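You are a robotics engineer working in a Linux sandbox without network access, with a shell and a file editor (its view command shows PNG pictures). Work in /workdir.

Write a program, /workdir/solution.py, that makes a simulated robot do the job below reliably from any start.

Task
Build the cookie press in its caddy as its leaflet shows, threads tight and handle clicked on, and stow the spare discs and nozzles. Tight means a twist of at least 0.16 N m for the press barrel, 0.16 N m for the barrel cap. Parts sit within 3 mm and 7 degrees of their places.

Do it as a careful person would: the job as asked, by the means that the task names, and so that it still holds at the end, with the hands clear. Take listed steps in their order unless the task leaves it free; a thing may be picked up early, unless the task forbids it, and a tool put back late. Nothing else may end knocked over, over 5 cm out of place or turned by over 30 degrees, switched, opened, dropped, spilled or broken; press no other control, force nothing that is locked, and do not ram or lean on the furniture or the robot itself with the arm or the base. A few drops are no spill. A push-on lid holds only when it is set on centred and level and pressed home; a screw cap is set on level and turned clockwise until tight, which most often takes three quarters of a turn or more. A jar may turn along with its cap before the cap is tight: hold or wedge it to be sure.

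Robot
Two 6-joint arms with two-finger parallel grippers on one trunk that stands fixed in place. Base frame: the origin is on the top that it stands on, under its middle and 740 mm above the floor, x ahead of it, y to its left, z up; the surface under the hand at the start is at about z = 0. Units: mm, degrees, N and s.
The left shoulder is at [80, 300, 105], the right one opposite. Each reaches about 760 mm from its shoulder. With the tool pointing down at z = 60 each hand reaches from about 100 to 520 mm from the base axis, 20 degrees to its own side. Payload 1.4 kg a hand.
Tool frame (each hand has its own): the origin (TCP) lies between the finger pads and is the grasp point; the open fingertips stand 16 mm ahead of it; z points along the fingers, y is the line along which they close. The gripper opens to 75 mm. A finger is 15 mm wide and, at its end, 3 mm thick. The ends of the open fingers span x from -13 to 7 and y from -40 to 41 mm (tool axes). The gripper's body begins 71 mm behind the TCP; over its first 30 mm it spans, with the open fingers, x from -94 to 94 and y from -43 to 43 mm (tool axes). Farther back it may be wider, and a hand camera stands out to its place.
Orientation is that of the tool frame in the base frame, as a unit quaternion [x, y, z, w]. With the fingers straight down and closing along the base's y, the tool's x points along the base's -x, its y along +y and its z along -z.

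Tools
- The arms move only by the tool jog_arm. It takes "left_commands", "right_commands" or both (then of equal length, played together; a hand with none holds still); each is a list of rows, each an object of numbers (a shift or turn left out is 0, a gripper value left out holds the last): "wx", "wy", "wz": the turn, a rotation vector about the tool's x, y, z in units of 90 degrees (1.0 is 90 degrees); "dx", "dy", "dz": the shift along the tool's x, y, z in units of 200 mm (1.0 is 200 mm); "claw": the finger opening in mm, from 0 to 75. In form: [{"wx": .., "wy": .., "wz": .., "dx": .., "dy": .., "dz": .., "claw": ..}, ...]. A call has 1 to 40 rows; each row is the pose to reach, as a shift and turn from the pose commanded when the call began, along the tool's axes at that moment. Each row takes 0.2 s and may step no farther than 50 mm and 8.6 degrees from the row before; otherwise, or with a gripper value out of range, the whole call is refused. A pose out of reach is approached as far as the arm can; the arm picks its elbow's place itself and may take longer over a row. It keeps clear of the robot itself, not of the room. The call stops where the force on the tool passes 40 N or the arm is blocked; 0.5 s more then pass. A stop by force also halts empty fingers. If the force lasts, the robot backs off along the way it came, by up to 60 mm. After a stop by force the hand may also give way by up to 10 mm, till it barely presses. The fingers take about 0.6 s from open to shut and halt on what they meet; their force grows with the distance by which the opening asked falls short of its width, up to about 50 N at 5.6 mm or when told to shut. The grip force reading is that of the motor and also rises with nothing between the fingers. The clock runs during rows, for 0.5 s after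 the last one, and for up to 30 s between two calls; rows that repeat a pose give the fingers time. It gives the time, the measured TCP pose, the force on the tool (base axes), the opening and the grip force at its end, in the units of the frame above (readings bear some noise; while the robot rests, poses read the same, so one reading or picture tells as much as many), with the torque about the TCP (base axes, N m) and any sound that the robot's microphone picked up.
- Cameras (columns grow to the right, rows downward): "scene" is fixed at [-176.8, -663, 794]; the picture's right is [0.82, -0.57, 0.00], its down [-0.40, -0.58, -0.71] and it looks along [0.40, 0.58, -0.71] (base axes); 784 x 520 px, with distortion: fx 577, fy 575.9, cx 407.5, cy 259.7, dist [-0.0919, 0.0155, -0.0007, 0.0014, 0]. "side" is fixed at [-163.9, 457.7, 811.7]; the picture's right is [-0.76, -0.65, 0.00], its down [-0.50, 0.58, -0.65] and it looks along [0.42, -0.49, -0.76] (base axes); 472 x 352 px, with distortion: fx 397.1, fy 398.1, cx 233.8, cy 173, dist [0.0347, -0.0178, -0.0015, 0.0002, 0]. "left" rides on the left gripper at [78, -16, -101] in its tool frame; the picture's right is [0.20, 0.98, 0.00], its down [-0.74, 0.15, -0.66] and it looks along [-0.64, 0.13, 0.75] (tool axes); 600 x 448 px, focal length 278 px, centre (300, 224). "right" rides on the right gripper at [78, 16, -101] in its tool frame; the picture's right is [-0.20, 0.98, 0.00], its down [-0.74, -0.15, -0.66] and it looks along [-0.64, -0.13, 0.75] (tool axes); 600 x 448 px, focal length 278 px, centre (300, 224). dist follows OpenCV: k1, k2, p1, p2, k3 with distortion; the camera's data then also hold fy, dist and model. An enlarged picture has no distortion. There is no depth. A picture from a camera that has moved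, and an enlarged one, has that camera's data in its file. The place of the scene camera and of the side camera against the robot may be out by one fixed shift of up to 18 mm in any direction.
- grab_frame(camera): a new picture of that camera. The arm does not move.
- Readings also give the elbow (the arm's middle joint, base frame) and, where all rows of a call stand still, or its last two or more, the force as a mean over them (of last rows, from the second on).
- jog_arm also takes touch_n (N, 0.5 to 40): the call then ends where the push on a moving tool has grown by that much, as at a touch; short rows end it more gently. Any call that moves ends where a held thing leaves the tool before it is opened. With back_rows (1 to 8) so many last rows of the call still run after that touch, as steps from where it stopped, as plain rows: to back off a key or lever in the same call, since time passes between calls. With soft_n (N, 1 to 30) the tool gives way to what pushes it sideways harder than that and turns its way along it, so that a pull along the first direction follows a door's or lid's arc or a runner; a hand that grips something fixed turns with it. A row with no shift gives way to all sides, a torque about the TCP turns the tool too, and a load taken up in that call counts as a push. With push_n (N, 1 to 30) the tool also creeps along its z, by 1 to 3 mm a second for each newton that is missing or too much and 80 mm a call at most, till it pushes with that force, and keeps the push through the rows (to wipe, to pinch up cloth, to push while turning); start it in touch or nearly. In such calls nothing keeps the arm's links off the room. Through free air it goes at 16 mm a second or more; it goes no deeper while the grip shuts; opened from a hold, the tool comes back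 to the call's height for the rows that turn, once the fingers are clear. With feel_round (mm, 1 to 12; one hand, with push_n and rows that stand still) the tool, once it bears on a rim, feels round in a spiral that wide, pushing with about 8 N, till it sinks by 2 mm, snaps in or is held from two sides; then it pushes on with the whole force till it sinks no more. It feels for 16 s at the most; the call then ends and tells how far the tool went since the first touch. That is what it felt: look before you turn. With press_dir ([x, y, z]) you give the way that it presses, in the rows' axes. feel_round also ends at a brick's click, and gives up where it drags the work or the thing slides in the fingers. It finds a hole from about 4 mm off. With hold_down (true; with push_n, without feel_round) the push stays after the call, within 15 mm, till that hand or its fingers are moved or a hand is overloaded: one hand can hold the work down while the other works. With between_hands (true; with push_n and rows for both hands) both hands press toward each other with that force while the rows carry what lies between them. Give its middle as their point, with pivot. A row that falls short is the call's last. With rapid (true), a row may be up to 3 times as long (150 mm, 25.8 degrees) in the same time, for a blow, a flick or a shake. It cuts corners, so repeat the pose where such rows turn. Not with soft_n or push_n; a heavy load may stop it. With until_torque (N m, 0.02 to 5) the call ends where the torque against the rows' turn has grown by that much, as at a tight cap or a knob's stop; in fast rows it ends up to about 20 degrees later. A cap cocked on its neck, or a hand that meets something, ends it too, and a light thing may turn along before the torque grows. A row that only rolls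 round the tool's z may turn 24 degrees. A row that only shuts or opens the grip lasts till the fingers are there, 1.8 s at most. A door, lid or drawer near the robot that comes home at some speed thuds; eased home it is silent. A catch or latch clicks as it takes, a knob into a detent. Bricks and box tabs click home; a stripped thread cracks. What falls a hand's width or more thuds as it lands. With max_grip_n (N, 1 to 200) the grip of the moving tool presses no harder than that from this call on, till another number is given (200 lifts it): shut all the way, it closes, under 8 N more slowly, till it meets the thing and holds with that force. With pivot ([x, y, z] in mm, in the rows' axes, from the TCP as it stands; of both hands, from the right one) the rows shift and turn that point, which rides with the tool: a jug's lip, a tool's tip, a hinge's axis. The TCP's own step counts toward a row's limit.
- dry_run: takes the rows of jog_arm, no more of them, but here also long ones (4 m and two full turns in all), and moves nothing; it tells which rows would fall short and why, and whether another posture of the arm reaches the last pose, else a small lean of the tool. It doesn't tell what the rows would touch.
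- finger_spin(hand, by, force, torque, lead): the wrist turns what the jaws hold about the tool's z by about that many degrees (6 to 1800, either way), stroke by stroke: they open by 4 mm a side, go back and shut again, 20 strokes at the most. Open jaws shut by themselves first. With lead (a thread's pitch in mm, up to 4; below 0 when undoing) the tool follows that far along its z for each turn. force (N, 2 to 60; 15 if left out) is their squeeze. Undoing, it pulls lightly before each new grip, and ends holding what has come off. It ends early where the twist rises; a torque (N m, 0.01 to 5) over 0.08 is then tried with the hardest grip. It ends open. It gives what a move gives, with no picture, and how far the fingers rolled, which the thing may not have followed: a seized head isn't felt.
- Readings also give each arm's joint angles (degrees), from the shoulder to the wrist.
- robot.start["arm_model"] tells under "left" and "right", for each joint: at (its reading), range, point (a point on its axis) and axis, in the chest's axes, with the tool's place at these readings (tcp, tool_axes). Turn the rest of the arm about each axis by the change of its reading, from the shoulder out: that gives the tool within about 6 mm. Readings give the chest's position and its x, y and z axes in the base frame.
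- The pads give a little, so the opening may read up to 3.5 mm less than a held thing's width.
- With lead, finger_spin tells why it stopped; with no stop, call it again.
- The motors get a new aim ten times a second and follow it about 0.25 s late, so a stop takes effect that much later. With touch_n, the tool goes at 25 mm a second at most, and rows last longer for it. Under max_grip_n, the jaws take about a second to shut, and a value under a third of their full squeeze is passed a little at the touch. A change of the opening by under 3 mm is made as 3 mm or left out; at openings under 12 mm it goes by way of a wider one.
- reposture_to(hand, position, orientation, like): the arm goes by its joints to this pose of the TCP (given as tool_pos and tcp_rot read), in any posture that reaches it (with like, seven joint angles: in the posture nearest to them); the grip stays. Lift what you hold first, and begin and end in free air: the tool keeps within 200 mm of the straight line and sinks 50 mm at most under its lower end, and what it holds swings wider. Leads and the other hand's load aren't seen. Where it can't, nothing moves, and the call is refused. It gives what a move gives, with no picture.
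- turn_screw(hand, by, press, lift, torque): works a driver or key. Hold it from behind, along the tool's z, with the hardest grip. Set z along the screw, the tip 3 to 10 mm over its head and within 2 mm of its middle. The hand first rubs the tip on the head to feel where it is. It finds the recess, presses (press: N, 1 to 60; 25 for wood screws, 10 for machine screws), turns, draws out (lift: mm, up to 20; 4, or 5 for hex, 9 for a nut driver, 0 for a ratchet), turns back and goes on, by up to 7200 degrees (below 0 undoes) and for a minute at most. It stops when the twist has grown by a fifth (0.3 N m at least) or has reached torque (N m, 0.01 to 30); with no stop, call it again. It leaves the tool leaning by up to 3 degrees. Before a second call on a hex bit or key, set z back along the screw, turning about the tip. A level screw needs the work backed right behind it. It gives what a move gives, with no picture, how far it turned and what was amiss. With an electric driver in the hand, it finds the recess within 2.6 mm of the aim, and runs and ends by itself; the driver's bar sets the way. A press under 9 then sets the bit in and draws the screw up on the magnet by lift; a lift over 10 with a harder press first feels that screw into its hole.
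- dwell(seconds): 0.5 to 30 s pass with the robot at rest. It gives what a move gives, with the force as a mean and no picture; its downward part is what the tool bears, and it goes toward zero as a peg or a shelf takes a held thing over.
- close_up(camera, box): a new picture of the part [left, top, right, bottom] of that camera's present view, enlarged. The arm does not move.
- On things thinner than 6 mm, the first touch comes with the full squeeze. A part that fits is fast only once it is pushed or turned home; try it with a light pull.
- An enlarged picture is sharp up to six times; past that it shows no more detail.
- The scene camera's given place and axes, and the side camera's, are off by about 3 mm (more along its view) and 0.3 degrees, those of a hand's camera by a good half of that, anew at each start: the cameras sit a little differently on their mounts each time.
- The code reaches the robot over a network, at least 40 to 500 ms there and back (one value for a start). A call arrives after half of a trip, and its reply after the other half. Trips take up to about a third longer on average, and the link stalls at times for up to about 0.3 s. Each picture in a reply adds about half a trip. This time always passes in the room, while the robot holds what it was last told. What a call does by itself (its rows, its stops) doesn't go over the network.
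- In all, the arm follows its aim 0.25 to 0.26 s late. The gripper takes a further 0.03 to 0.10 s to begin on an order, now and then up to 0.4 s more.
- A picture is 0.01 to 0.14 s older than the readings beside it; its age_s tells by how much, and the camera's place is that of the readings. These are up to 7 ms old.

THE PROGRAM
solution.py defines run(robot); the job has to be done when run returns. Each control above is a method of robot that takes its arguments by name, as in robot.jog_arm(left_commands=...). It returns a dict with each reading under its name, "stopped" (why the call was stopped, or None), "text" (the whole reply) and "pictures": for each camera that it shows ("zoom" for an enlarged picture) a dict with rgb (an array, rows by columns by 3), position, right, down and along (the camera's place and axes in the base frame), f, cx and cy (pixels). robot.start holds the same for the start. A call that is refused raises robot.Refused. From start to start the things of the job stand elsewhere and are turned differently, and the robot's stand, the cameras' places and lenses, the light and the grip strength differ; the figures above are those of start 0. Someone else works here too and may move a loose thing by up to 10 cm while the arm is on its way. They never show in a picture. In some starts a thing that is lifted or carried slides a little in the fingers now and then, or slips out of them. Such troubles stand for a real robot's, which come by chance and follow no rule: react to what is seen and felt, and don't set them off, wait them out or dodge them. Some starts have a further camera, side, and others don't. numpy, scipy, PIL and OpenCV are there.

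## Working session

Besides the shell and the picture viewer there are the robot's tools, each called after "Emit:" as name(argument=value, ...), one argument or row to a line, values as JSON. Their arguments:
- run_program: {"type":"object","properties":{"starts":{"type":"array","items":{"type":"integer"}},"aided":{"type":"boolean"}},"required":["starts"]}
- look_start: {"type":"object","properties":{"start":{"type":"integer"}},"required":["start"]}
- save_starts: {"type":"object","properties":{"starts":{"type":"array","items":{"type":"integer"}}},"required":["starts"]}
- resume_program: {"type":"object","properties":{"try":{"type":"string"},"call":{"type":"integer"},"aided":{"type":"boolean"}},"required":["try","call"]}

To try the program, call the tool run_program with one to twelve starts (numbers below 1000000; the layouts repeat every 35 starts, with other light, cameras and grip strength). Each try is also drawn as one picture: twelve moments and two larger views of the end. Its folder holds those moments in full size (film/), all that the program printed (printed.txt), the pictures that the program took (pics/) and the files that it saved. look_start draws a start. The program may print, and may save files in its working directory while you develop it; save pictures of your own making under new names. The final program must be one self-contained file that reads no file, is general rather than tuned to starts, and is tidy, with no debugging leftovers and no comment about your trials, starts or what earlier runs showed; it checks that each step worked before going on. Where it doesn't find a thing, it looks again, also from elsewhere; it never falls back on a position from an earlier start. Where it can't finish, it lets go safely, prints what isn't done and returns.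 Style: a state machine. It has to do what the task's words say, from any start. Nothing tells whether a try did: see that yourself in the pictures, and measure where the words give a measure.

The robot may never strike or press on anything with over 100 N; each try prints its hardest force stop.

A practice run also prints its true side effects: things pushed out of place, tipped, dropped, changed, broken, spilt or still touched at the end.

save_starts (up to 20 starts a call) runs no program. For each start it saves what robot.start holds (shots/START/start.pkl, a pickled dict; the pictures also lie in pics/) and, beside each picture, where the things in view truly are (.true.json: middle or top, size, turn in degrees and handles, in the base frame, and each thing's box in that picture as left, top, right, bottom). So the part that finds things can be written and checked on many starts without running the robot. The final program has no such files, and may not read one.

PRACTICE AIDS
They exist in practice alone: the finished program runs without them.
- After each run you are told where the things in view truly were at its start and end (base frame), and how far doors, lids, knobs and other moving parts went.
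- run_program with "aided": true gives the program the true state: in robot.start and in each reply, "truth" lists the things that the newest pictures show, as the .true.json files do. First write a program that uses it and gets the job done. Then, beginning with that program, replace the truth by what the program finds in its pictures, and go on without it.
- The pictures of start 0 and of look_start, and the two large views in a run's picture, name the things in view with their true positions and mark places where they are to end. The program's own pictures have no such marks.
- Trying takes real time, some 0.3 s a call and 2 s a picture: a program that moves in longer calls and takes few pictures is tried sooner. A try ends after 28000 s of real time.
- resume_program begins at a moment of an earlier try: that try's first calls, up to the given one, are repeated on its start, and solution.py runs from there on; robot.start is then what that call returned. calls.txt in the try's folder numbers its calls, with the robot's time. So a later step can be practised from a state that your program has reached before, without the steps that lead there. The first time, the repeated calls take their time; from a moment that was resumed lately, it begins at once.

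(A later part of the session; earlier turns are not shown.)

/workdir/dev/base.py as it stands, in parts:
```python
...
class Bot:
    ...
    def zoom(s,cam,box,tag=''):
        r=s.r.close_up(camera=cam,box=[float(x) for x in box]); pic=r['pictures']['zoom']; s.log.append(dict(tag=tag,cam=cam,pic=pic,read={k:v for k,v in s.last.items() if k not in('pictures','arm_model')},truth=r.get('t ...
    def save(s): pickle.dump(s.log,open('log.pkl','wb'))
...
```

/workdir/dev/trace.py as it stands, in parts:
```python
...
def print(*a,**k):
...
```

Emit:
run_program(
  starts=[240917,887928,247814,190905,191641,332482,360413,228814],
)

```text
start 240917: the program ran to its end; ended at 1222 s after 563 calls; force stops 0; side effects: none; picture: runs/050_start240917/film.png
truly, at the start (base frame, mm): cookie press caddy middle [313.0, 37.0, 14.0], turned -88.0 degrees; six-sided foot ring middle [105.0, 23.0, 14.0], turned 115.0 degrees; red pattern disc middle [283.0, 286.0, 18.0], turned -85.0 degrees; green pattern disc middle [380.0, 263.0, 26.0], turned -85.0 degrees; blue pattern disc middle [330.0, 319.0, 26.0], turned -85.0 degrees; yellow pattern disc middle [335.0, 259.0, 26.0], turned -85.0 degrees; purple pattern disc middle [375.0, 323.0, 26.0], turned -85.0 degrees; plunger middle [501.0, -315.0, 80.0], turned -116.0 degrees; icing nozzle middle [516.0, 452.0, 20.0], turned -81.0 degrees; icing nozzle middle [456.0, 257.0, 20.0], turned -173.0 degrees; icing nozzle middle [455.0, 329.0, 20.0], turned 36.0 degrees; icing nozzle middle [193.0, 98.0, 20.0], turned 5.0 degrees; press barrel middle [354.0, -203.0, 25.0], turned 143.0 degrees; barrel cap middle [106.0, -167.0, 9.0], turned 179.0 degrees; plunger handle middle [387.0, -334.0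, 14.0], turned 82.0 degrees; disc drainer middle [327.0, 290.0, 10.0], turned -85.0 degrees
truly, at the end (base frame, mm): cookie press caddy middle [313.0, 37.0, 14.0], turned -89.0 degrees; six-sided foot ring middle [313.0, 36.0, 28.0], turned 30.0 degrees; red pattern disc middle [313.0, 36.0, 41.0], turned -151.0 degrees; green pattern disc middle [335.0, 155.0, 34.0], turned 92.0 degrees; blue pattern disc middle [336.0, 103.0, 34.0], turned -89.0 degrees; yellow pattern disc middle [289.0, 153.0, 34.0], turned -88.0 degrees; purple pattern disc middle [292.0, 100.0, 34.0], turned 92.0 degrees; plunger middle [313.0, 36.0, 123.0], turned -63.0 degrees; icing nozzle middle [294.0, -78.0, 34.0], turned -154.0 degrees; icing nozzle middle [293.0, -30.0, 34.0], turned 126.0 degrees; icing nozzle middle [340.0, -77.0, 34.0], turned -28.0 degrees; icing nozzle middle [339.0, -29.0, 34.0], turned -48.0 degrees; press barrel middle [313.0, 36.0, 95.0], turned -110.0 degrees; barrel cap middle [313.0, 36.0, 155.0], turned -130.0 degrees; plunger handle middle [313.0, 36.0, 205.0], turned 138.0 degrees; disc drainer middle [329.0, 290.0, 10.0], turned -84.0 degrees
The press is built and the spare parts are stowed.

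start 887928: the program ran to its end; ended at 1298 s after 615 calls; force stops 0; side effects: none; picture: runs/050_start887928/film.png
truly, at the start (base frame, mm): cookie press caddy middle [267.0, 2.0, 14.0], turned -88.0 degrees; six-sided foot ring middle [375.0, -401.0, 14.0], turned 161.0 degrees; red pattern disc middle [336.0, 263.0, 18.0], turned -94.0 degrees; green pattern disc middle [429.0, 225.0, 26.0], turned -94.0 degrees; blue pattern disc middle [388.0, 288.0, 26.0], turned -94.0 degrees; yellow pattern disc middle [384.0, 228.0, 26.0], turned -94.0 degrees; purple pattern disc middle [433.0, 285.0, 26.0], turned -94.0 degrees; plunger middle [80.0, -56.0, 80.0], turned -64.0 degrees; icing nozzle middle [121.0, 53.0, 20.0], turned 62.0 degrees; icing nozzle middle [384.0, 155.0, 20.0], turned 156.0 degrees; icing nozzle middle [136.0, -33.0, 20.0], turned -55.0 degrees; icing nozzle middle [381.0, 24.0, 20.0], turned -71.0 degrees; press barrel middle [359.0, -203.0, 25.0], turned -176.0 degrees; barrel cap middle [186.0, -322.0, 9.0], turned 60.0 degrees; plunger handle middle [234.0, -234.0, 14.0], turned -105.0 degrees; disc drainer middle [381.0, 260.0, 10.0], turned -94.0 degrees
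truly, at the end (base frame, mm): cookie press caddy middle [267.0, 2.0, 14.0], turned -89.0 degrees; six-sided foot ring middle [267.0, 2.0, 28.0], turned -150.0 degrees; red pattern disc middle [267.0, 2.0, 41.0], turned -152.0 degrees; green pattern disc middle [289.0, 121.0, 34.0], turned 92.0 degrees; blue pattern disc middle [290.0, 67.0, 34.0], turned 91.0 degrees; yellow pattern disc middle [245.0, 121.0, 34.0], turned 92.0 degrees; purple pattern disc middle [246.0, 67.0, 34.0], turned 92.0 degrees; plunger middle [267.0, 2.0, 123.0], turned -32.0 degrees; icing nozzle middle [294.0, -111.0, 34.0], turned 35.0 degrees; icing nozzle middle [248.0, -112.0, 34.0], turned 13.0 degrees; icing nozzle middle [246.0, -64.0, 34.0], turned -62.0 degrees; icing nozzle middle [293.0, -63.0, 34.0], turned 22.0 degrees; press barrel middle [267.0, 2.0, 95.0], turned -74.0 degrees; barrel cap middle [267.0, 2.0, 155.0], turned 161.0 degrees; plunger handle middle [267.0, 2.0, 205.0], turned -124.0 degrees; disc drainer middle [382.0, 260.0, 10.0], turned -94.0 degrees
The press is built and the spare parts are stowed.

start 247814: the program ran to its end; ended at 1151 s after 599 calls; force stops 0; side effects: none; picture: runs/050_start247814/film.png
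truly, at the start (base frame, mm): cookie press caddy middle [300.0, -20.0, 14.0], turned -90.0 degrees; six-sided foot ring middle [420.0, -349.0, 14.0], turned -157.0 degrees; red pattern disc middle [361.0, 239.0, 18.0], turned -77.0 degrees; green pattern disc middle [461.0, 229.0, 26.0], turned -77.0 degrees; blue pattern disc middle [403.0, 278.0, 26.0], turned -77.0 degrees; yellow pattern disc middle [417.0, 219.0, 26.0], turned -77.0 degrees; purple pattern disc middle [447.0, 288.0, 26.0], turned -77.0 degrees; plunger middle [307.0, -342.0, 80.0], turned 3.0 degrees; icing nozzle middle [287.0, 310.0, 20.0], turned -41.0 degrees; icing nozzle middle [149.0, 39.0, 20.0], turned -14.0 degrees; icing nozzle middle [106.0, 426.0, 20.0], turned 176.0 degrees; icing nozzle middle [448.0, 31.0, 20.0], turned 155.0 degrees; press barrel middle [444.0, -220.0, 25.0], turned -126.0 degrees; barrel cap middle [192.0, -77.0, 9.0], turned 173.0 degrees; plunger handle middle [308.0, -228.0, 14.0], turned 62.0 degrees; disc drainer middle [405.0, 249.0, 10.0], turned -77.0 degrees
truly, at the end (base frame, mm): cookie press caddy middle [300.0, -20.0, 14.0], turned -90.0 degrees; six-sided foot ring middle [300.0, -20.0, 28.0], turned -151.0 degrees; red pattern disc middle [300.0, -20.0, 41.0], turned -122.0 degrees; green pattern disc middle [325.0, 96.0, 34.0], turned -90.0 degrees; blue pattern disc middle [324.0, 46.0, 34.0], turned 90.0 degrees; yellow pattern disc middle [280.0, 97.0, 34.0], turned -90.0 degrees; purple pattern disc middle [279.0, 43.0, 34.0], turned -90.0 degrees; plunger middle [300.0, -21.0, 123.0], turned 56.0 degrees; icing nozzle middle [323.0, -134.0, 34.0], turned -179.0 degrees; icing nozzle middle [278.0, -86.0, 34.0], turned -34.0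 degrees; icing nozzle middle [278.0, -134.0, 34.0], turned -81.0 degrees; icing nozzle middle [324.0, -86.0, 34.0], turned 148.0 degrees; press barrel middle [300.0, -20.0, 95.0], turned 179.0 degrees; barrel cap middle [300.0, -20.0, 155.0], turned -177.0 degrees; plunger handle middle [300.0, -21.0, 205.0], turned 91.0 degrees; disc drainer middle [403.0, 249.0, 10.0], turned -77.0 degrees
Setback: the nozzle part is not where it was
The press is built and the spare parts are stowed.

start 190905: the program ran to its end; ended at 1287 s after 605 calls; force stops 0; side effects: none; picture: runs/050_start190905/film.png
truly, at the start (base frame, mm): cookie press caddy middle [300.0, -120.0, 14.0], turned -90.0 degrees; six-sided foot ring middle [238.0, -418.0, 14.0], turned 113.0 degrees; red pattern disc middle [345.0, 158.0, 18.0], turned -77.0 degrees; green pattern disc middle [445.0, 150.0, 26.0], turned -77.0 degrees; blue pattern disc middle [387.0, 197.0, 26.0], turned -77.0 degrees; yellow pattern disc middle [401.0, 139.0, 26.0], turned -77.0 degrees; purple pattern disc middle [431.0, 208.0, 26.0], turned -77.0 degrees; plunger middle [139.0, -432.0, 80.0], turned -32.0 degrees; icing nozzle middle [260.0, 236.0, 20.0], turned 83.0 degrees; icing nozzle middle [214.0, -118.0, 20.0], turned -74.0 degrees; icing nozzle middle [95.0, 97.0, 20.0], turned -78.0 degrees; icing nozzle middle [367.0, 318.0, 20.0], turned -133.0 degrees; press barrel middle [427.0, -45.0, 25.0], turned -99.0 degrees; barrel cap middle [411.0, -247.0, 9.0], turned 65.0 degrees; plunger handle middle [125.0, -113.0, 14.0], turned 173.0 degrees; drilled rail middle [350.0, 390.0, 12.0], turned 0.0 degrees
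truly, at the end (base frame, mm): cookie press caddy middle [300.0, -120.0, 14.0], turned -90.0 degrees; six-sided foot ring middle [300.0, -120.0, 28.0], turned -151.0 degrees; red pattern disc middle [300.0, -120.0, 41.0], turned -106.0 degrees; blue pattern disc middle [324.0, -58.0, 34.0], turned -90.0 degrees; purple pattern disc middle [281.0, -57.0, 34.0], turned 90.0 degrees; plunger middle [300.0, -119.0, 123.0], turned 93.0 degrees; icing nozzle middle [324.0, -234.0, 34.0], turned 23.0 degrees; icing nozzle middle [324.0, -186.0, 34.0], turned -104.0 degrees; icing nozzle middle [279.0, -186.0, 34.0], turned -171.0 degrees; icing nozzle middle [278.0, -234.0, 34.0], turned 145.0 degrees; press barrel middle [300.0, -120.0, 95.0], turned -110.0 degrees; barrel cap middle [300.0, -120.0, 155.0], turned 90.0 degrees; plunger handle middle [300.0, -119.0, 205.0], turned -160.0 degrees; square post middle [370.0, 470.0, 93.0], turned -90.0 degrees; drilled rail middle [350.0, 390.0, 12.0], turned 0.0 degrees; screw knob middle [230.0, 470.0, 14.0], turned -90.0 degrees
Setback: there is no way to take the nozzle part to its place
Setback: the ring part is not where it was
The press is built and the spare parts are stowed.

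start 191641: the program ran to its end; ended at 1199 s after 581 calls; force stops 0; side effects: none; picture: runs/050_start191641/film.png
truly, at the start (base frame, mm): cookie press caddy middle [339.0, -49.0, 14.0], turned -101.0 degrees; six-sided foot ring middle [442.0, -411.0, 14.0], turned -174.0 degrees; red pattern disc middle [331.0, 201.0, 18.0], turned -88.0 degrees; green pattern disc middle [427.0, 173.0, 26.0], turned -88.0 degrees; blue pattern disc middle [379.0, 232.0, 26.0], turned -88.0 degrees; yellow pattern disc middle [382.0, 172.0, 26.0], turned -88.0 degrees; purple pattern disc middle [424.0, 233.0, 26.0], turned -88.0 degrees; plunger middle [203.0, -428.0, 80.0], turned -41.0 degrees; icing nozzle middle [257.0, 247.0, 20.0], turned 88.0 degrees; icing nozzle middle [185.0, 229.0, 20.0], turned 9.0 degrees; icing nozzle middle [268.0, 348.0, 20.0], turned 158.0 degrees; icing nozzle middle [595.0, 183.0, 20.0], turned 86.0 degrees; press barrel middle [214.0, -54.0, 25.0], turned 71.0 degrees; barrel cap middle [116.0, -25.0, 9.0], turned -67.0 degrees; plunger handle middle [347.0, -347.0, 14.0], turned 121.0 degrees; disc drainer middle [375.0, 203.0, 10.0], turned -88.0 degrees
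truly, at the end (base frame, mm): cookie press caddy middle [339.0, -49.0, 14.0], turned -101.0 degrees; six-sided foot ring middle [339.0, -49.0, 28.0], turned -102.0 degrees; red pattern disc middle [339.0, -49.0, 41.0], turned -28.0 degrees; green pattern disc middle [384.0, 62.0, 34.0], turned -101.0 degrees; blue pattern disc middle [374.0, 10.0, 34.0], turned -101.0 degrees; yellow pattern disc middle [342.0, 73.0, 34.0], turned 79.0 degrees; purple pattern disc middle [331.0, 20.0, 34.0], turned -101.0 degrees; plunger middle [338.0, -49.0, 123.0], turned 58.0 degrees; icing nozzle middle [350.0, -118.0, 34.0], turned 28.0 degrees; icing nozzle middle [305.0, -110.0, 34.0], turned 82.0 degrees; icing nozzle middle [296.0, -157.0, 34.0], turned 79.0 degrees; icing nozzle middle [341.0, -165.0, 34.0], turned 40.0 degrees; press barrel middle [339.0, -49.0, 95.0], turned -33.0 degrees; barrel cap middle [339.0, -49.0, 155.0], turned -149.0 degrees; plunger handle middle [338.0, -49.0, 205.0], turned 166.0 degrees; square post middle [370.0, 520.0, 93.0], turned -90.0 degrees
Setback: there is no way to take the blue part to its place
Setback: there is no way to take the nozzle part to its place
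The press is built and the spare parts are stowed.

start 332482: the program ran to its end; ended at 1385 s after 612 calls; force stops 0; side effects: none; picture: runs/050_start332482/film.png
truly, at the start (base frame, mm): cookie press caddy middle [256.0, 36.0, 14.0], turned 177.0 degrees; six-sided foot ring middle [248.0, -146.0, 14.0], turned 146.0 degrees; red pattern disc middle [355.0, 250.0, 18.0], turned -94.0 degrees; green pattern disc middle [447.0, 212.0, 26.0], turned -94.0 degrees; blue pattern disc middle [407.0, 275.0, 26.0], turned -94.0 degrees; yellow pattern disc middle [402.0, 215.0, 26.0], turned -94.0 degrees; purple pattern disc middle [452.0, 272.0, 26.0], turned -94.0 degrees; plunger middle [383.0, -311.0, 80.0], turned -5.0 degrees; icing nozzle middle [557.0, 283.0, 20.0], turned -8.0 degrees; icing nozzle middle [439.0, 365.0, 20.0], turned -155.0 degrees; icing nozzle middle [144.0, 256.0, 20.0], turned -102.0 degrees; icing nozzle middle [175.0, 180.0, 20.0], turned -141.0 degrees; press barrel middle [384.0, -170.0, 25.0], turned 145.0 degrees; barrel cap middle [114.0, -170.0, 9.0], turned -175.0 degrees; plunger handle middle [259.0, -315.0, 14.0], turned 97.0 degrees; disc drainer middle [400.0, 247.0, 10.0], turned -94.0 degrees
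truly, at the end (base frame, mm): cookie press caddy middle [256.0, 36.0, 14.0], turned 177.0 degrees; six-sided foot ring middle [257.0, 36.0, 28.0], turned 176.0 degrees; red pattern disc middle [256.0, 36.0, 41.0], turned -139.0 degrees; green pattern disc middle [375.0, 7.0, 34.0], turned 178.0 degrees; blue pattern disc middle [317.0, 9.0, 34.0], turned 178.0 degrees; yellow pattern disc middle [374.0, 51.0, 34.0], turned 178.0 degrees; purple pattern disc middle [320.0, 53.0, 34.0], turned 178.0 degrees; plunger middle [256.0, 35.0, 123.0], turned 58.0 degrees; icing nozzle middle [143.0, 64.0, 34.0], turned -79.0 degrees; icing nozzle middle [141.0, 17.0, 34.0], turned 120.0 degrees; icing nozzle middle [191.0, 61.0, 34.0], turned -124.0 degrees; icing nozzle middle [189.0, 15.0, 34.0], turned 175.0 degrees; press barrel middle [257.0, 36.0, 95.0], turned 141.0 degrees; barrel cap middle [257.0, 36.0, 155.0], turned -135.0 degrees; plunger handle middle [256.0, 35.0, 205.0], turned -175.0 degrees; disc drainer middle [397.0, 247.0, 10.0], turned -94.0 degrees
Setback: the red part is not in its place
The press is built and the spare parts are stowed.

start 360413: the program ran to its end; ended at 1250 s after 579 calls; force stops 0; side effects: none; picture: runs/050_start360413/film.png
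truly, at the start (base frame, mm): cookie press caddy middle [242.0, 36.0, 14.0], turned 166.0 degrees; six-sided foot ring middle [223.0, -282.0, 14.0], turned -124.0 degrees; red pattern disc middle [354.0, 330.0, 18.0], turned -95.0 degrees; green pattern disc middle [446.0, 290.0, 26.0], turned -95.0 degrees; blue pattern disc middle [406.0, 354.0, 26.0], turned -95.0 degrees; yellow pattern disc middle [401.0, 294.0, 26.0], turned -95.0 degrees; purple pattern disc middle [450.0, 350.0, 26.0], turned -95.0 degrees; plunger middle [308.0, 218.0, 80.0], turned -115.0 degrees; icing nozzle middle [155.0, 191.0, 20.0], turned 79.0 degrees; icing nozzle middle [413.0, 164.0, 20.0], turned 145.0 degrees; icing nozzle middle [548.0, 312.0, 20.0], turned -148.0 degrees; icing nozzle middle [222.0, 296.0, 20.0], turned 171.0 degrees; press barrel middle [514.0, -289.0, 25.0], turned -133.0 degrees; barrel cap middle [237.0, -161.0, 9.0], turned -61.0 degrees; plunger handle middle [323.0, -226.0, 14.0], turned 76.0 degrees; disc drainer middle [398.0, 326.0, 10.0], turned -95.0 degrees
truly, at the end (base frame, mm): cookie press caddy middle [242.0, 36.0, 14.0], turned 166.0 degrees; six-sided foot ring middle [242.0, 36.0, 28.0], turned -15.0 degrees; red pattern disc middle [242.0, 36.0, 41.0], turned -162.0 degrees; green pattern disc middle [351.0, -15.0, 34.0], turned 167.0 degrees; blue pattern disc middle [297.0, -3.0, 34.0], turned 166.0 degrees; yellow pattern disc middle [360.0, 28.0, 34.0], turned 166.0 degrees; purple pattern disc middle [307.0, 41.0, 34.0], turned 166.0 degrees; plunger middle [242.0, 35.0, 123.0], turned -156.0 degrees; icing nozzle middle [172.0, 28.0, 34.0], turned 24.0 degrees; icing nozzle middle [125.0, 40.0, 34.0], turned 97.0 degrees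; icing nozzle middle [136.0, 84.0, 34.0], turned 121.0 degrees; icing nozzle middle [184.0, 73.0, 34.0], turned 101.0 degrees; press barrel middle [242.0, 36.0, 95.0], turned 91.0 degrees; barrel cap middle [242.0, 36.0, 155.0], turned 10.0 degrees; plunger handle middle [242.0, 35.0, 205.0], turned 119.0 degrees; disc drainer middle [397.0, 326.0, 10.0], turned -95.0 degrees
Setback: the cap part was not gripped
Setback: the cap part is not where it was
The press is built and the spare parts are stowed.

start 228814: the program ran to its end; ended at 1143 s after 640 calls; force stops 0; side effects: none; picture: runs/050_start228814/film.png
truly, at the start (base frame, mm): cookie press caddy middle [333.0, 199.0, 14.0], turned -87.0 degrees; six-sided foot ring middle [240.0, -226.0, 14.0], turned -133.0 degrees; red pattern disc middle [327.0, 482.0, 18.0], turned -89.0 degrees; green pattern disc middle [422.0, 452.0, 26.0], turned -89.0 degrees; blue pattern disc middle [376.0, 511.0, 26.0], turned -89.0 degrees; yellow pattern disc middle [377.0, 451.0, 26.0], turned -89.0 degrees; purple pattern disc middle [421.0, 512.0, 26.0], turned -89.0 degrees; plunger middle [220.0, -69.0, 80.0], turned -96.0 degrees; icing nozzle middle [257.0, 585.0, 20.0], turned 88.0 degrees; icing nozzle middle [73.0, 521.0, 20.0], turned 124.0 degrees; icing nozzle middle [157.0, 305.0, 20.0], turned 116.0 degrees; icing nozzle middle [169.0, 214.0, 20.0], turned -156.0 degrees; press barrel middle [163.0, 91.0, 25.0], turned 163.0 degrees; barrel cap middle [380.0, -143.0, 9.0], turned 134.0 degrees; plunger handle middle [515.0, -59.0, 14.0], turned -33.0 degrees; screw knob middle [230.0, 770.0, 14.0], turned -90.0 degrees
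truly, at the end (base frame, mm): cookie press caddy middle [333.0, 199.0, 14.0], turned -87.0 degrees; six-sided foot ring middle [333.0, 199.0, 28.0], turned -88.0 degrees; red pattern disc middle [333.0, 199.0, 41.0], turned -137.0 degrees; green pattern disc middle [350.0, 316.0, 34.0], turned -86.0 degrees; blue pattern disc middle [353.0, 266.0, 34.0], turned 93.0 degrees; yellow pattern disc middle [307.0, 317.0, 34.0], turned 93.0 degrees; purple pattern disc middle [309.0, 260.0, 34.0], turned -87.0 degrees; plunger middle [332.0, 199.0, 123.0], turned -55.0 degrees; icing nozzle middle [362.0, 86.0, 34.0], turned 142.0 degrees; icing nozzle middle [317.0, 84.0, 34.0], turned -20.0 degrees; icing nozzle middle [314.0, 132.0, 34.0], turned -32.0 degrees; icing nozzle middle [360.0, 135.0, 34.0], turned 166.0 degrees; press barrel middle [333.0, 199.0, 95.0], turned 161.0 degrees; barrel cap middle [333.0, 199.0, 155.0], turned 168.0 degrees; plunger handle middle [332.0, 199.0, 205.0], turned -13.0 degrees; pot ring middle [273.0, -488.0, 9.0], turned -90.0 degrees
Setback: the left arm was stopped
Setback: the ring part did not go in
The press is built and the spare parts are stowed.
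```

```bash
cd /workdir; ls runs/050_start190905 runs/050_start190905/film; cat > dev/meas.py <<'E'
import numpy as np,sys
S={'g':(-118,24),'b':(-64,24),'y':(-118,-20),'p':(-64,-20)}; P=[(x,y) for x in (66,114) for y in (24,-22)]
for line in sys.stdin:
    w=line.split()
    if not w: continue
    cx,cy,a=map(float,w[1:4]); c,s=np.cos(np.radians(a)),np.sin(np.radians(a)); out=[]
    for k,x,y in zip(w[4::3],w[5::3],w[6::3]):
        d=np.array([float(x)-cx,float(y)-cy]); l=np.array([c*d[0]+s*d[1],-s*d[0]+c*d[1]])
        e=l-S[k] if k in S else min((l-p for p in P),key=np.linalg.norm)
        out.append(f'{k}{np.round(e,1).tolist()}' if k in S else f'n{np.linalg.norm(e):.1f}')
    print(w[0],*out)
E
python dev/meas.py <<'E'
240917 313 37 -88.5 g 335 155 b 336 103 y 289 153 p 292 100 n 294 -78 n 293 -30 n 340 -77 n 339 -29
887928 267 2 -88.5 g 289 121 b 290 67 y 245 121 p 246 67 n 294 -111 n 248 -112 n 246 -64 n 293 -63
247814 300 -20 -90 g 325 96 b 324 46 y 280 97 p 279 43 n 323 -134 n 278 -86 n 278 -134 n 324 -86
190905 300 -120 -90 b 324 -58 p 281 -57 n 324 -234 n 324 -186 n 279 -186 n 278 -234
191641 339 -49 -101 g 384 62 b 374 10 y 342 73 p 331 20 n 350 -118 n 305 -110 n 296 -157 n 341 -165
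332482 256 36 177.4 g 375 7 b 317 9 y 374 51 p 320 53 n 143 64 n 141 17 n 191 61 n 189 15
360413 242 36 166 g 351 -15 b 297 -3 y 360 28 p 307 41 n 172 28 n 125 40 n 136 84 n 184 73
228814 333 199 -87 g 350 316 b 353 266 y 307 317 p 309 260 n 362 86 n 317 84 n 314 132 n 360 135
E
```

```text
runs/050_start190905:
calls.txt
film
film.png
pics
printed.txt
solution.py

runs/050_start190905/film:
00_0s.png
01_46s.png
02_97s.png
03_142s.png
04_209s.png
05_298s.png
06_466s.png
07_642s.png
08_838s.png
09_985s.png
10_1153s.png
11_1287s.png
240917 g[0.6, 1.1] b[-1.4, 0.7] y[1.4, -1.0] p[0.5, 0.7] n0.5 n0.5 n0.7 n0.7
887928 g[-0.4, 1.1] b[-0.4, 0.7] y[-1.5, 1.1] p[-1.5, 0.7] n0.3 n0.5 n0.9 n0.4
247814 g[2.0, 1.0] b[-2.0, 0.0] y[1.0, 0.0] p[1.0, -1.0] n1.0 n0.0 n0.0 n0.0
190905 b[2.0, 0.0] p[1.0, 1.0] n0.0 n0.0 n1.0 n0.0
191641 g[0.5, -1.0] b[-0.6, -0.9] y[-2.3, -0.3] p[-2.2, -1.0] n0.4 n0.5 n0.5 n0.5
332482 g[-2.2, -0.4] b[1.8, 0.2] y[0.8, -0.3] p[0.8, 0.1] n0.9 n0.2 n0.1 n0.0
360413 g[-0.1, -0.9] b[1.2, 0.5] y[1.6, -0.8] p[2.1, -0.6] n0.7 n0.6 n1.2 n0.8
228814 g[2.1, -0.9] b[-1.9, -0.5] y[-1.2, 0.2] p[1.8, -0.8] n1.0 n0.0 n0.5 n0.8
```

View /workdir/runs/050_start190905/film.png

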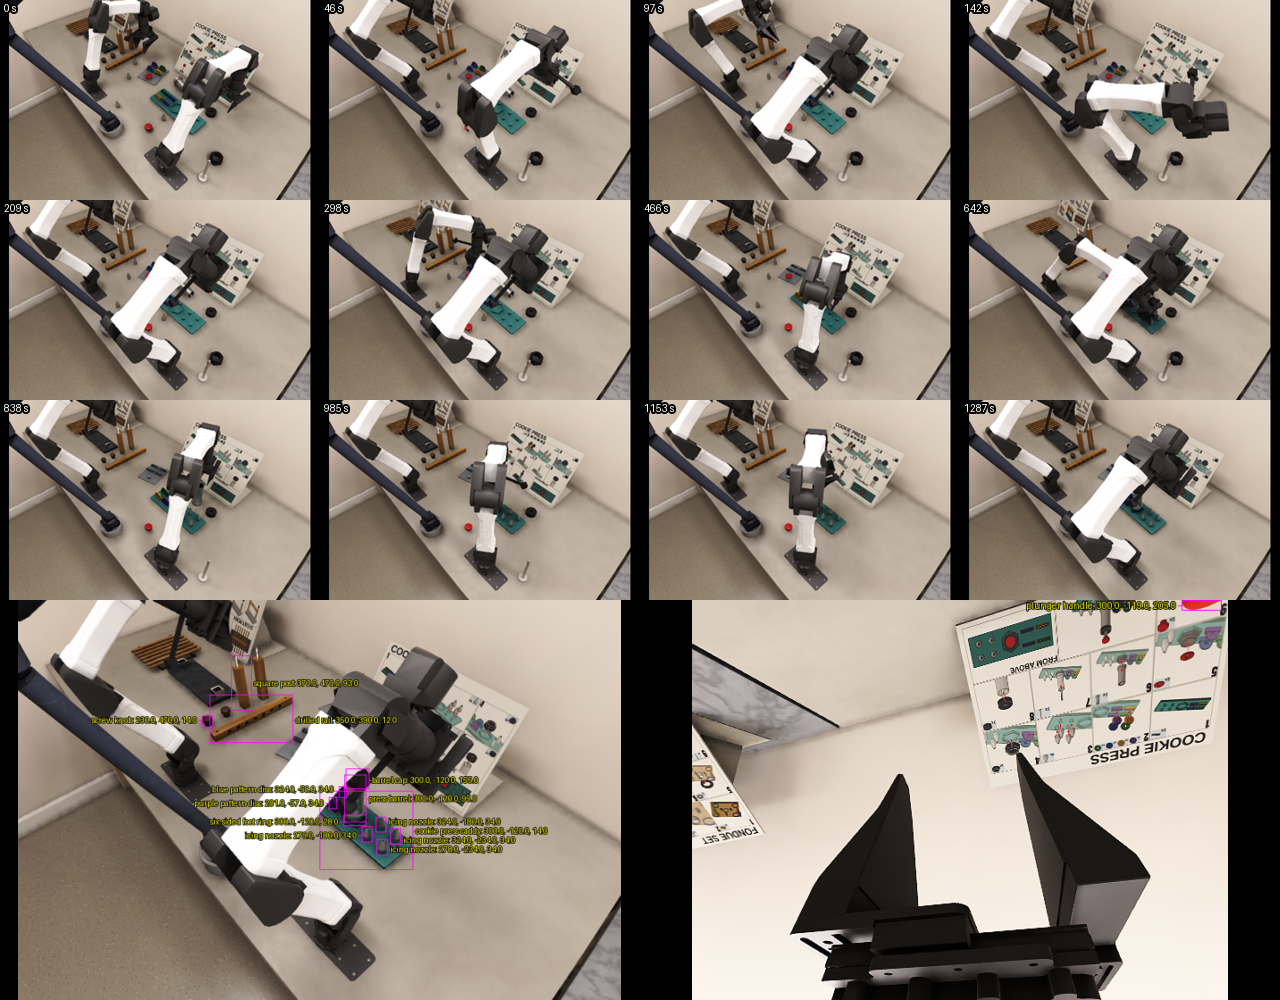

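```bash
cd /workdir; tail -5 runs/050_start190905/calls.txt; cat runs/050_start190905/printed.txt; ls runs/050_start190905/pics | tail -5; python - <<'E'
from PIL import Image
import glob
fs=[sorted(glob.glob(d+'/film/*'))[-1] for d in sorted(glob.glob('/workdir/runs/050_*'))]
ims=[Image.open(f).convert('RGB') for f in fs]; print(ims[0].size)
W=Image.new('RGB',(4*400,2*300))
for i,im in enumerate(ims): W.paste(im.resize((400,300)),(400*(i%4),300*(i//4)))
W.save('/workdir/dev/ends050.png')
E
```

```text
601 1278.9 s jog_arm
602 1280.5 s jog_arm
603 1280.8 s close_up
604 1285.7 s jog_arm
605 1287.1 s jog_arm
Setback: there is no way to take the nozzle part to its place
Setback: the ring part is not where it was
The press is built and the spare parts are stowed.
639_zoom.png
643_zoom.json
643_zoom.png
660_zoom.json
660_zoom.png
(640, 400)
```

View /workdir/dev/ends050.png

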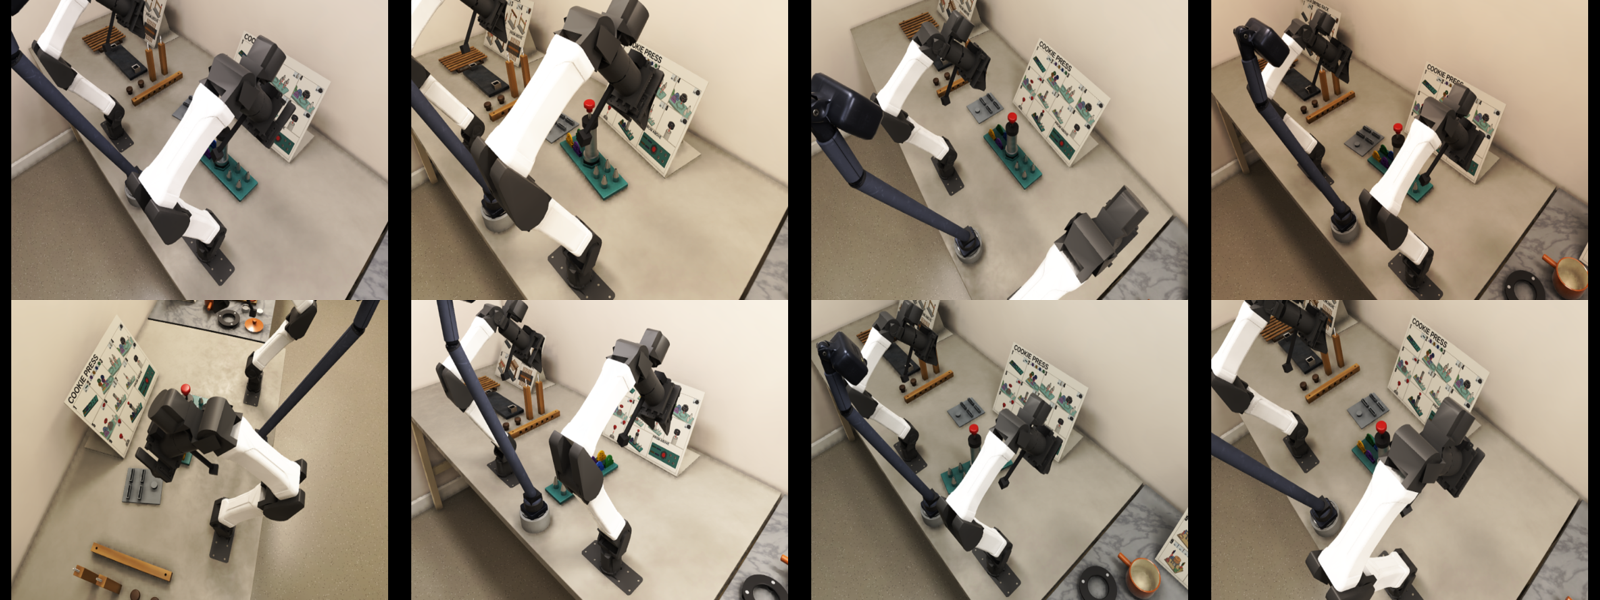

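```bash
cd /workdir; python - <<'E'
from PIL import Image
import glob
fs=sorted(glob.glob('/workdir/runs/050_start190905/pics/*zoom.png'))[-9:]
W=Image.new('RGB',(3*480,3*360))
for i,f in enumerate(fs): W.paste(Image.open(f).convert('RGB').resize((480,360)),(480*(i%3),360*(i//3)))
W.save('/workdir/dev/m.png'); print([f[-12:] for f in fs])
E
```

```text
['561_zoom.png', '563_zoom.png', '576_zoom.png', '580_zoom.png', '627_zoom.png', '630_zoom.png', '639_zoom.png', '643_zoom.png', '660_zoom.png']
```

View /workdir/dev/m.png

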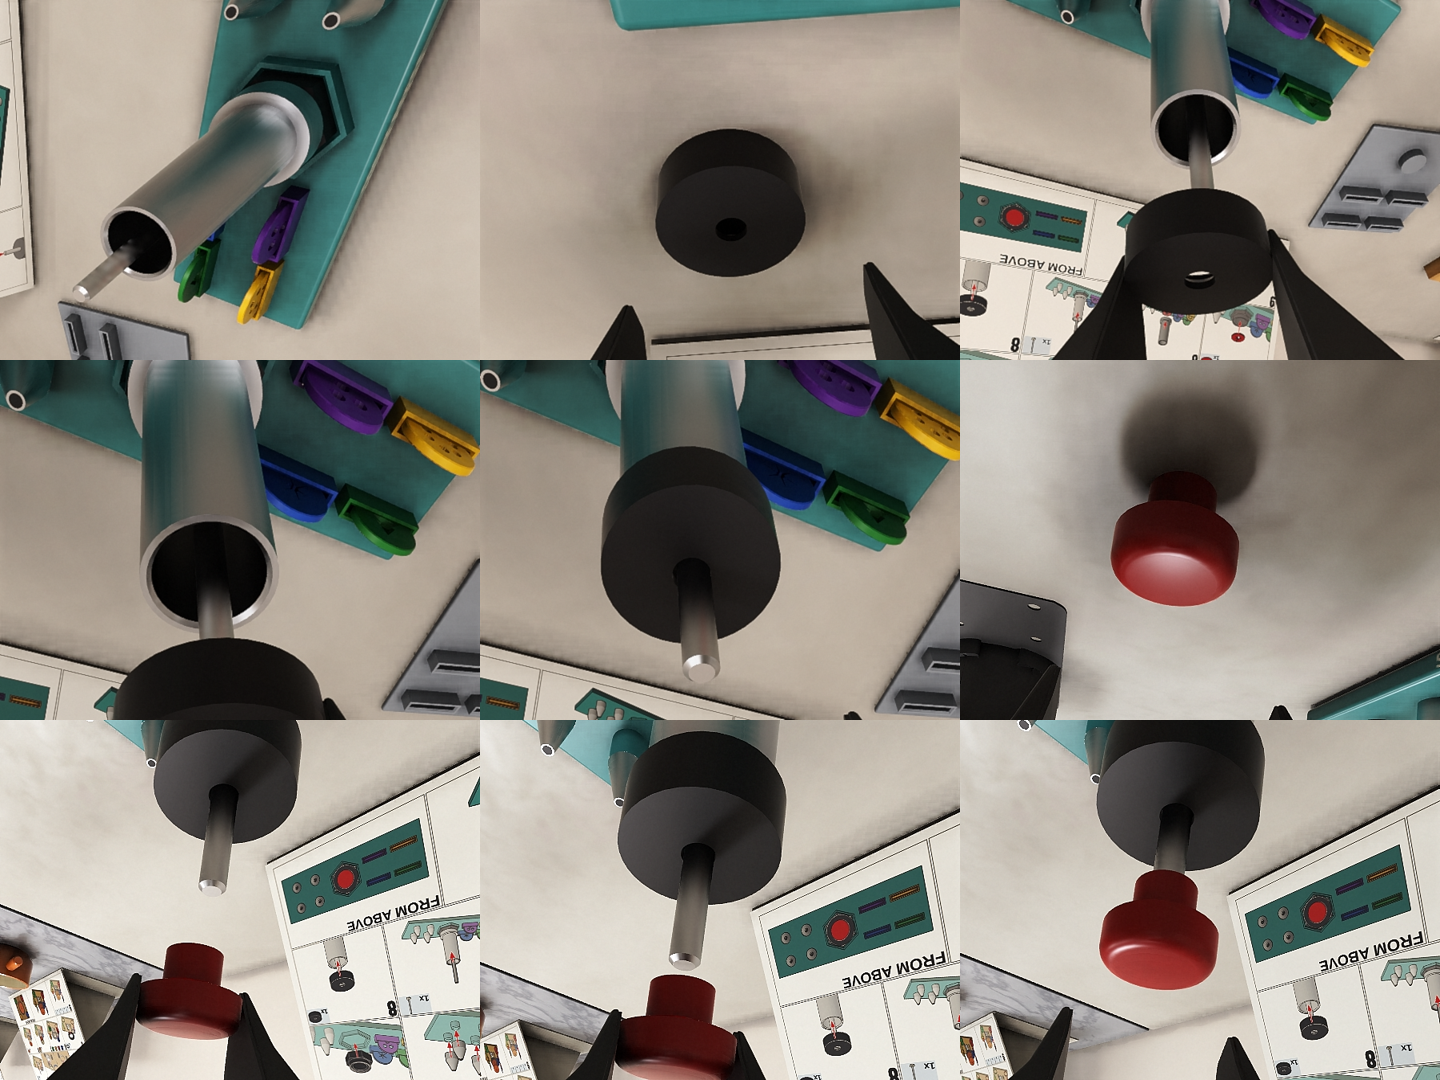

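```bash
cd /workdir; wc -l solution.py; md5sum solution.py; diff -rq src /tmp/src_049b; cat dev/meas.py; ls -t | head
```

```text
2300 solution.py
d20f78d4ef837d2e3bbd29c5a6efb4e8  solution.py
import numpy as np,sys
S={'g':(-118,24),'b':(-64,24),'y':(-118,-20),'p':(-64,-20)}; P=[(x,y) for x in (66,114) for y in (24,-22)]
for line in sys.stdin:
    w=line.split()
    if not w: continue
    cx,cy,a=map(float,w[1:4]); c,s=np.cos(np.radians(a)),np.sin(np.radians(a)); out=[]
    for k,x,y in zip(w[4::3],w[5::3],w[6::3]):
        d=np.array([float(x)-cx,float(y)-cy]); l=np.array([c*d[0]+s*d[1],-s*d[0]+c*d[1]])
        e=l-S[k] if k in S else min((l-p for p in P),key=np.linalg.norm)
        out.append(f'{k}{np.round(e,1).tolist()}' if k in S else f'n{np.linalg.norm(e):.1f}')
    print(w[0],*out)
dev
runs
__pycache__
solution.py
src
shots
pics
start0
```

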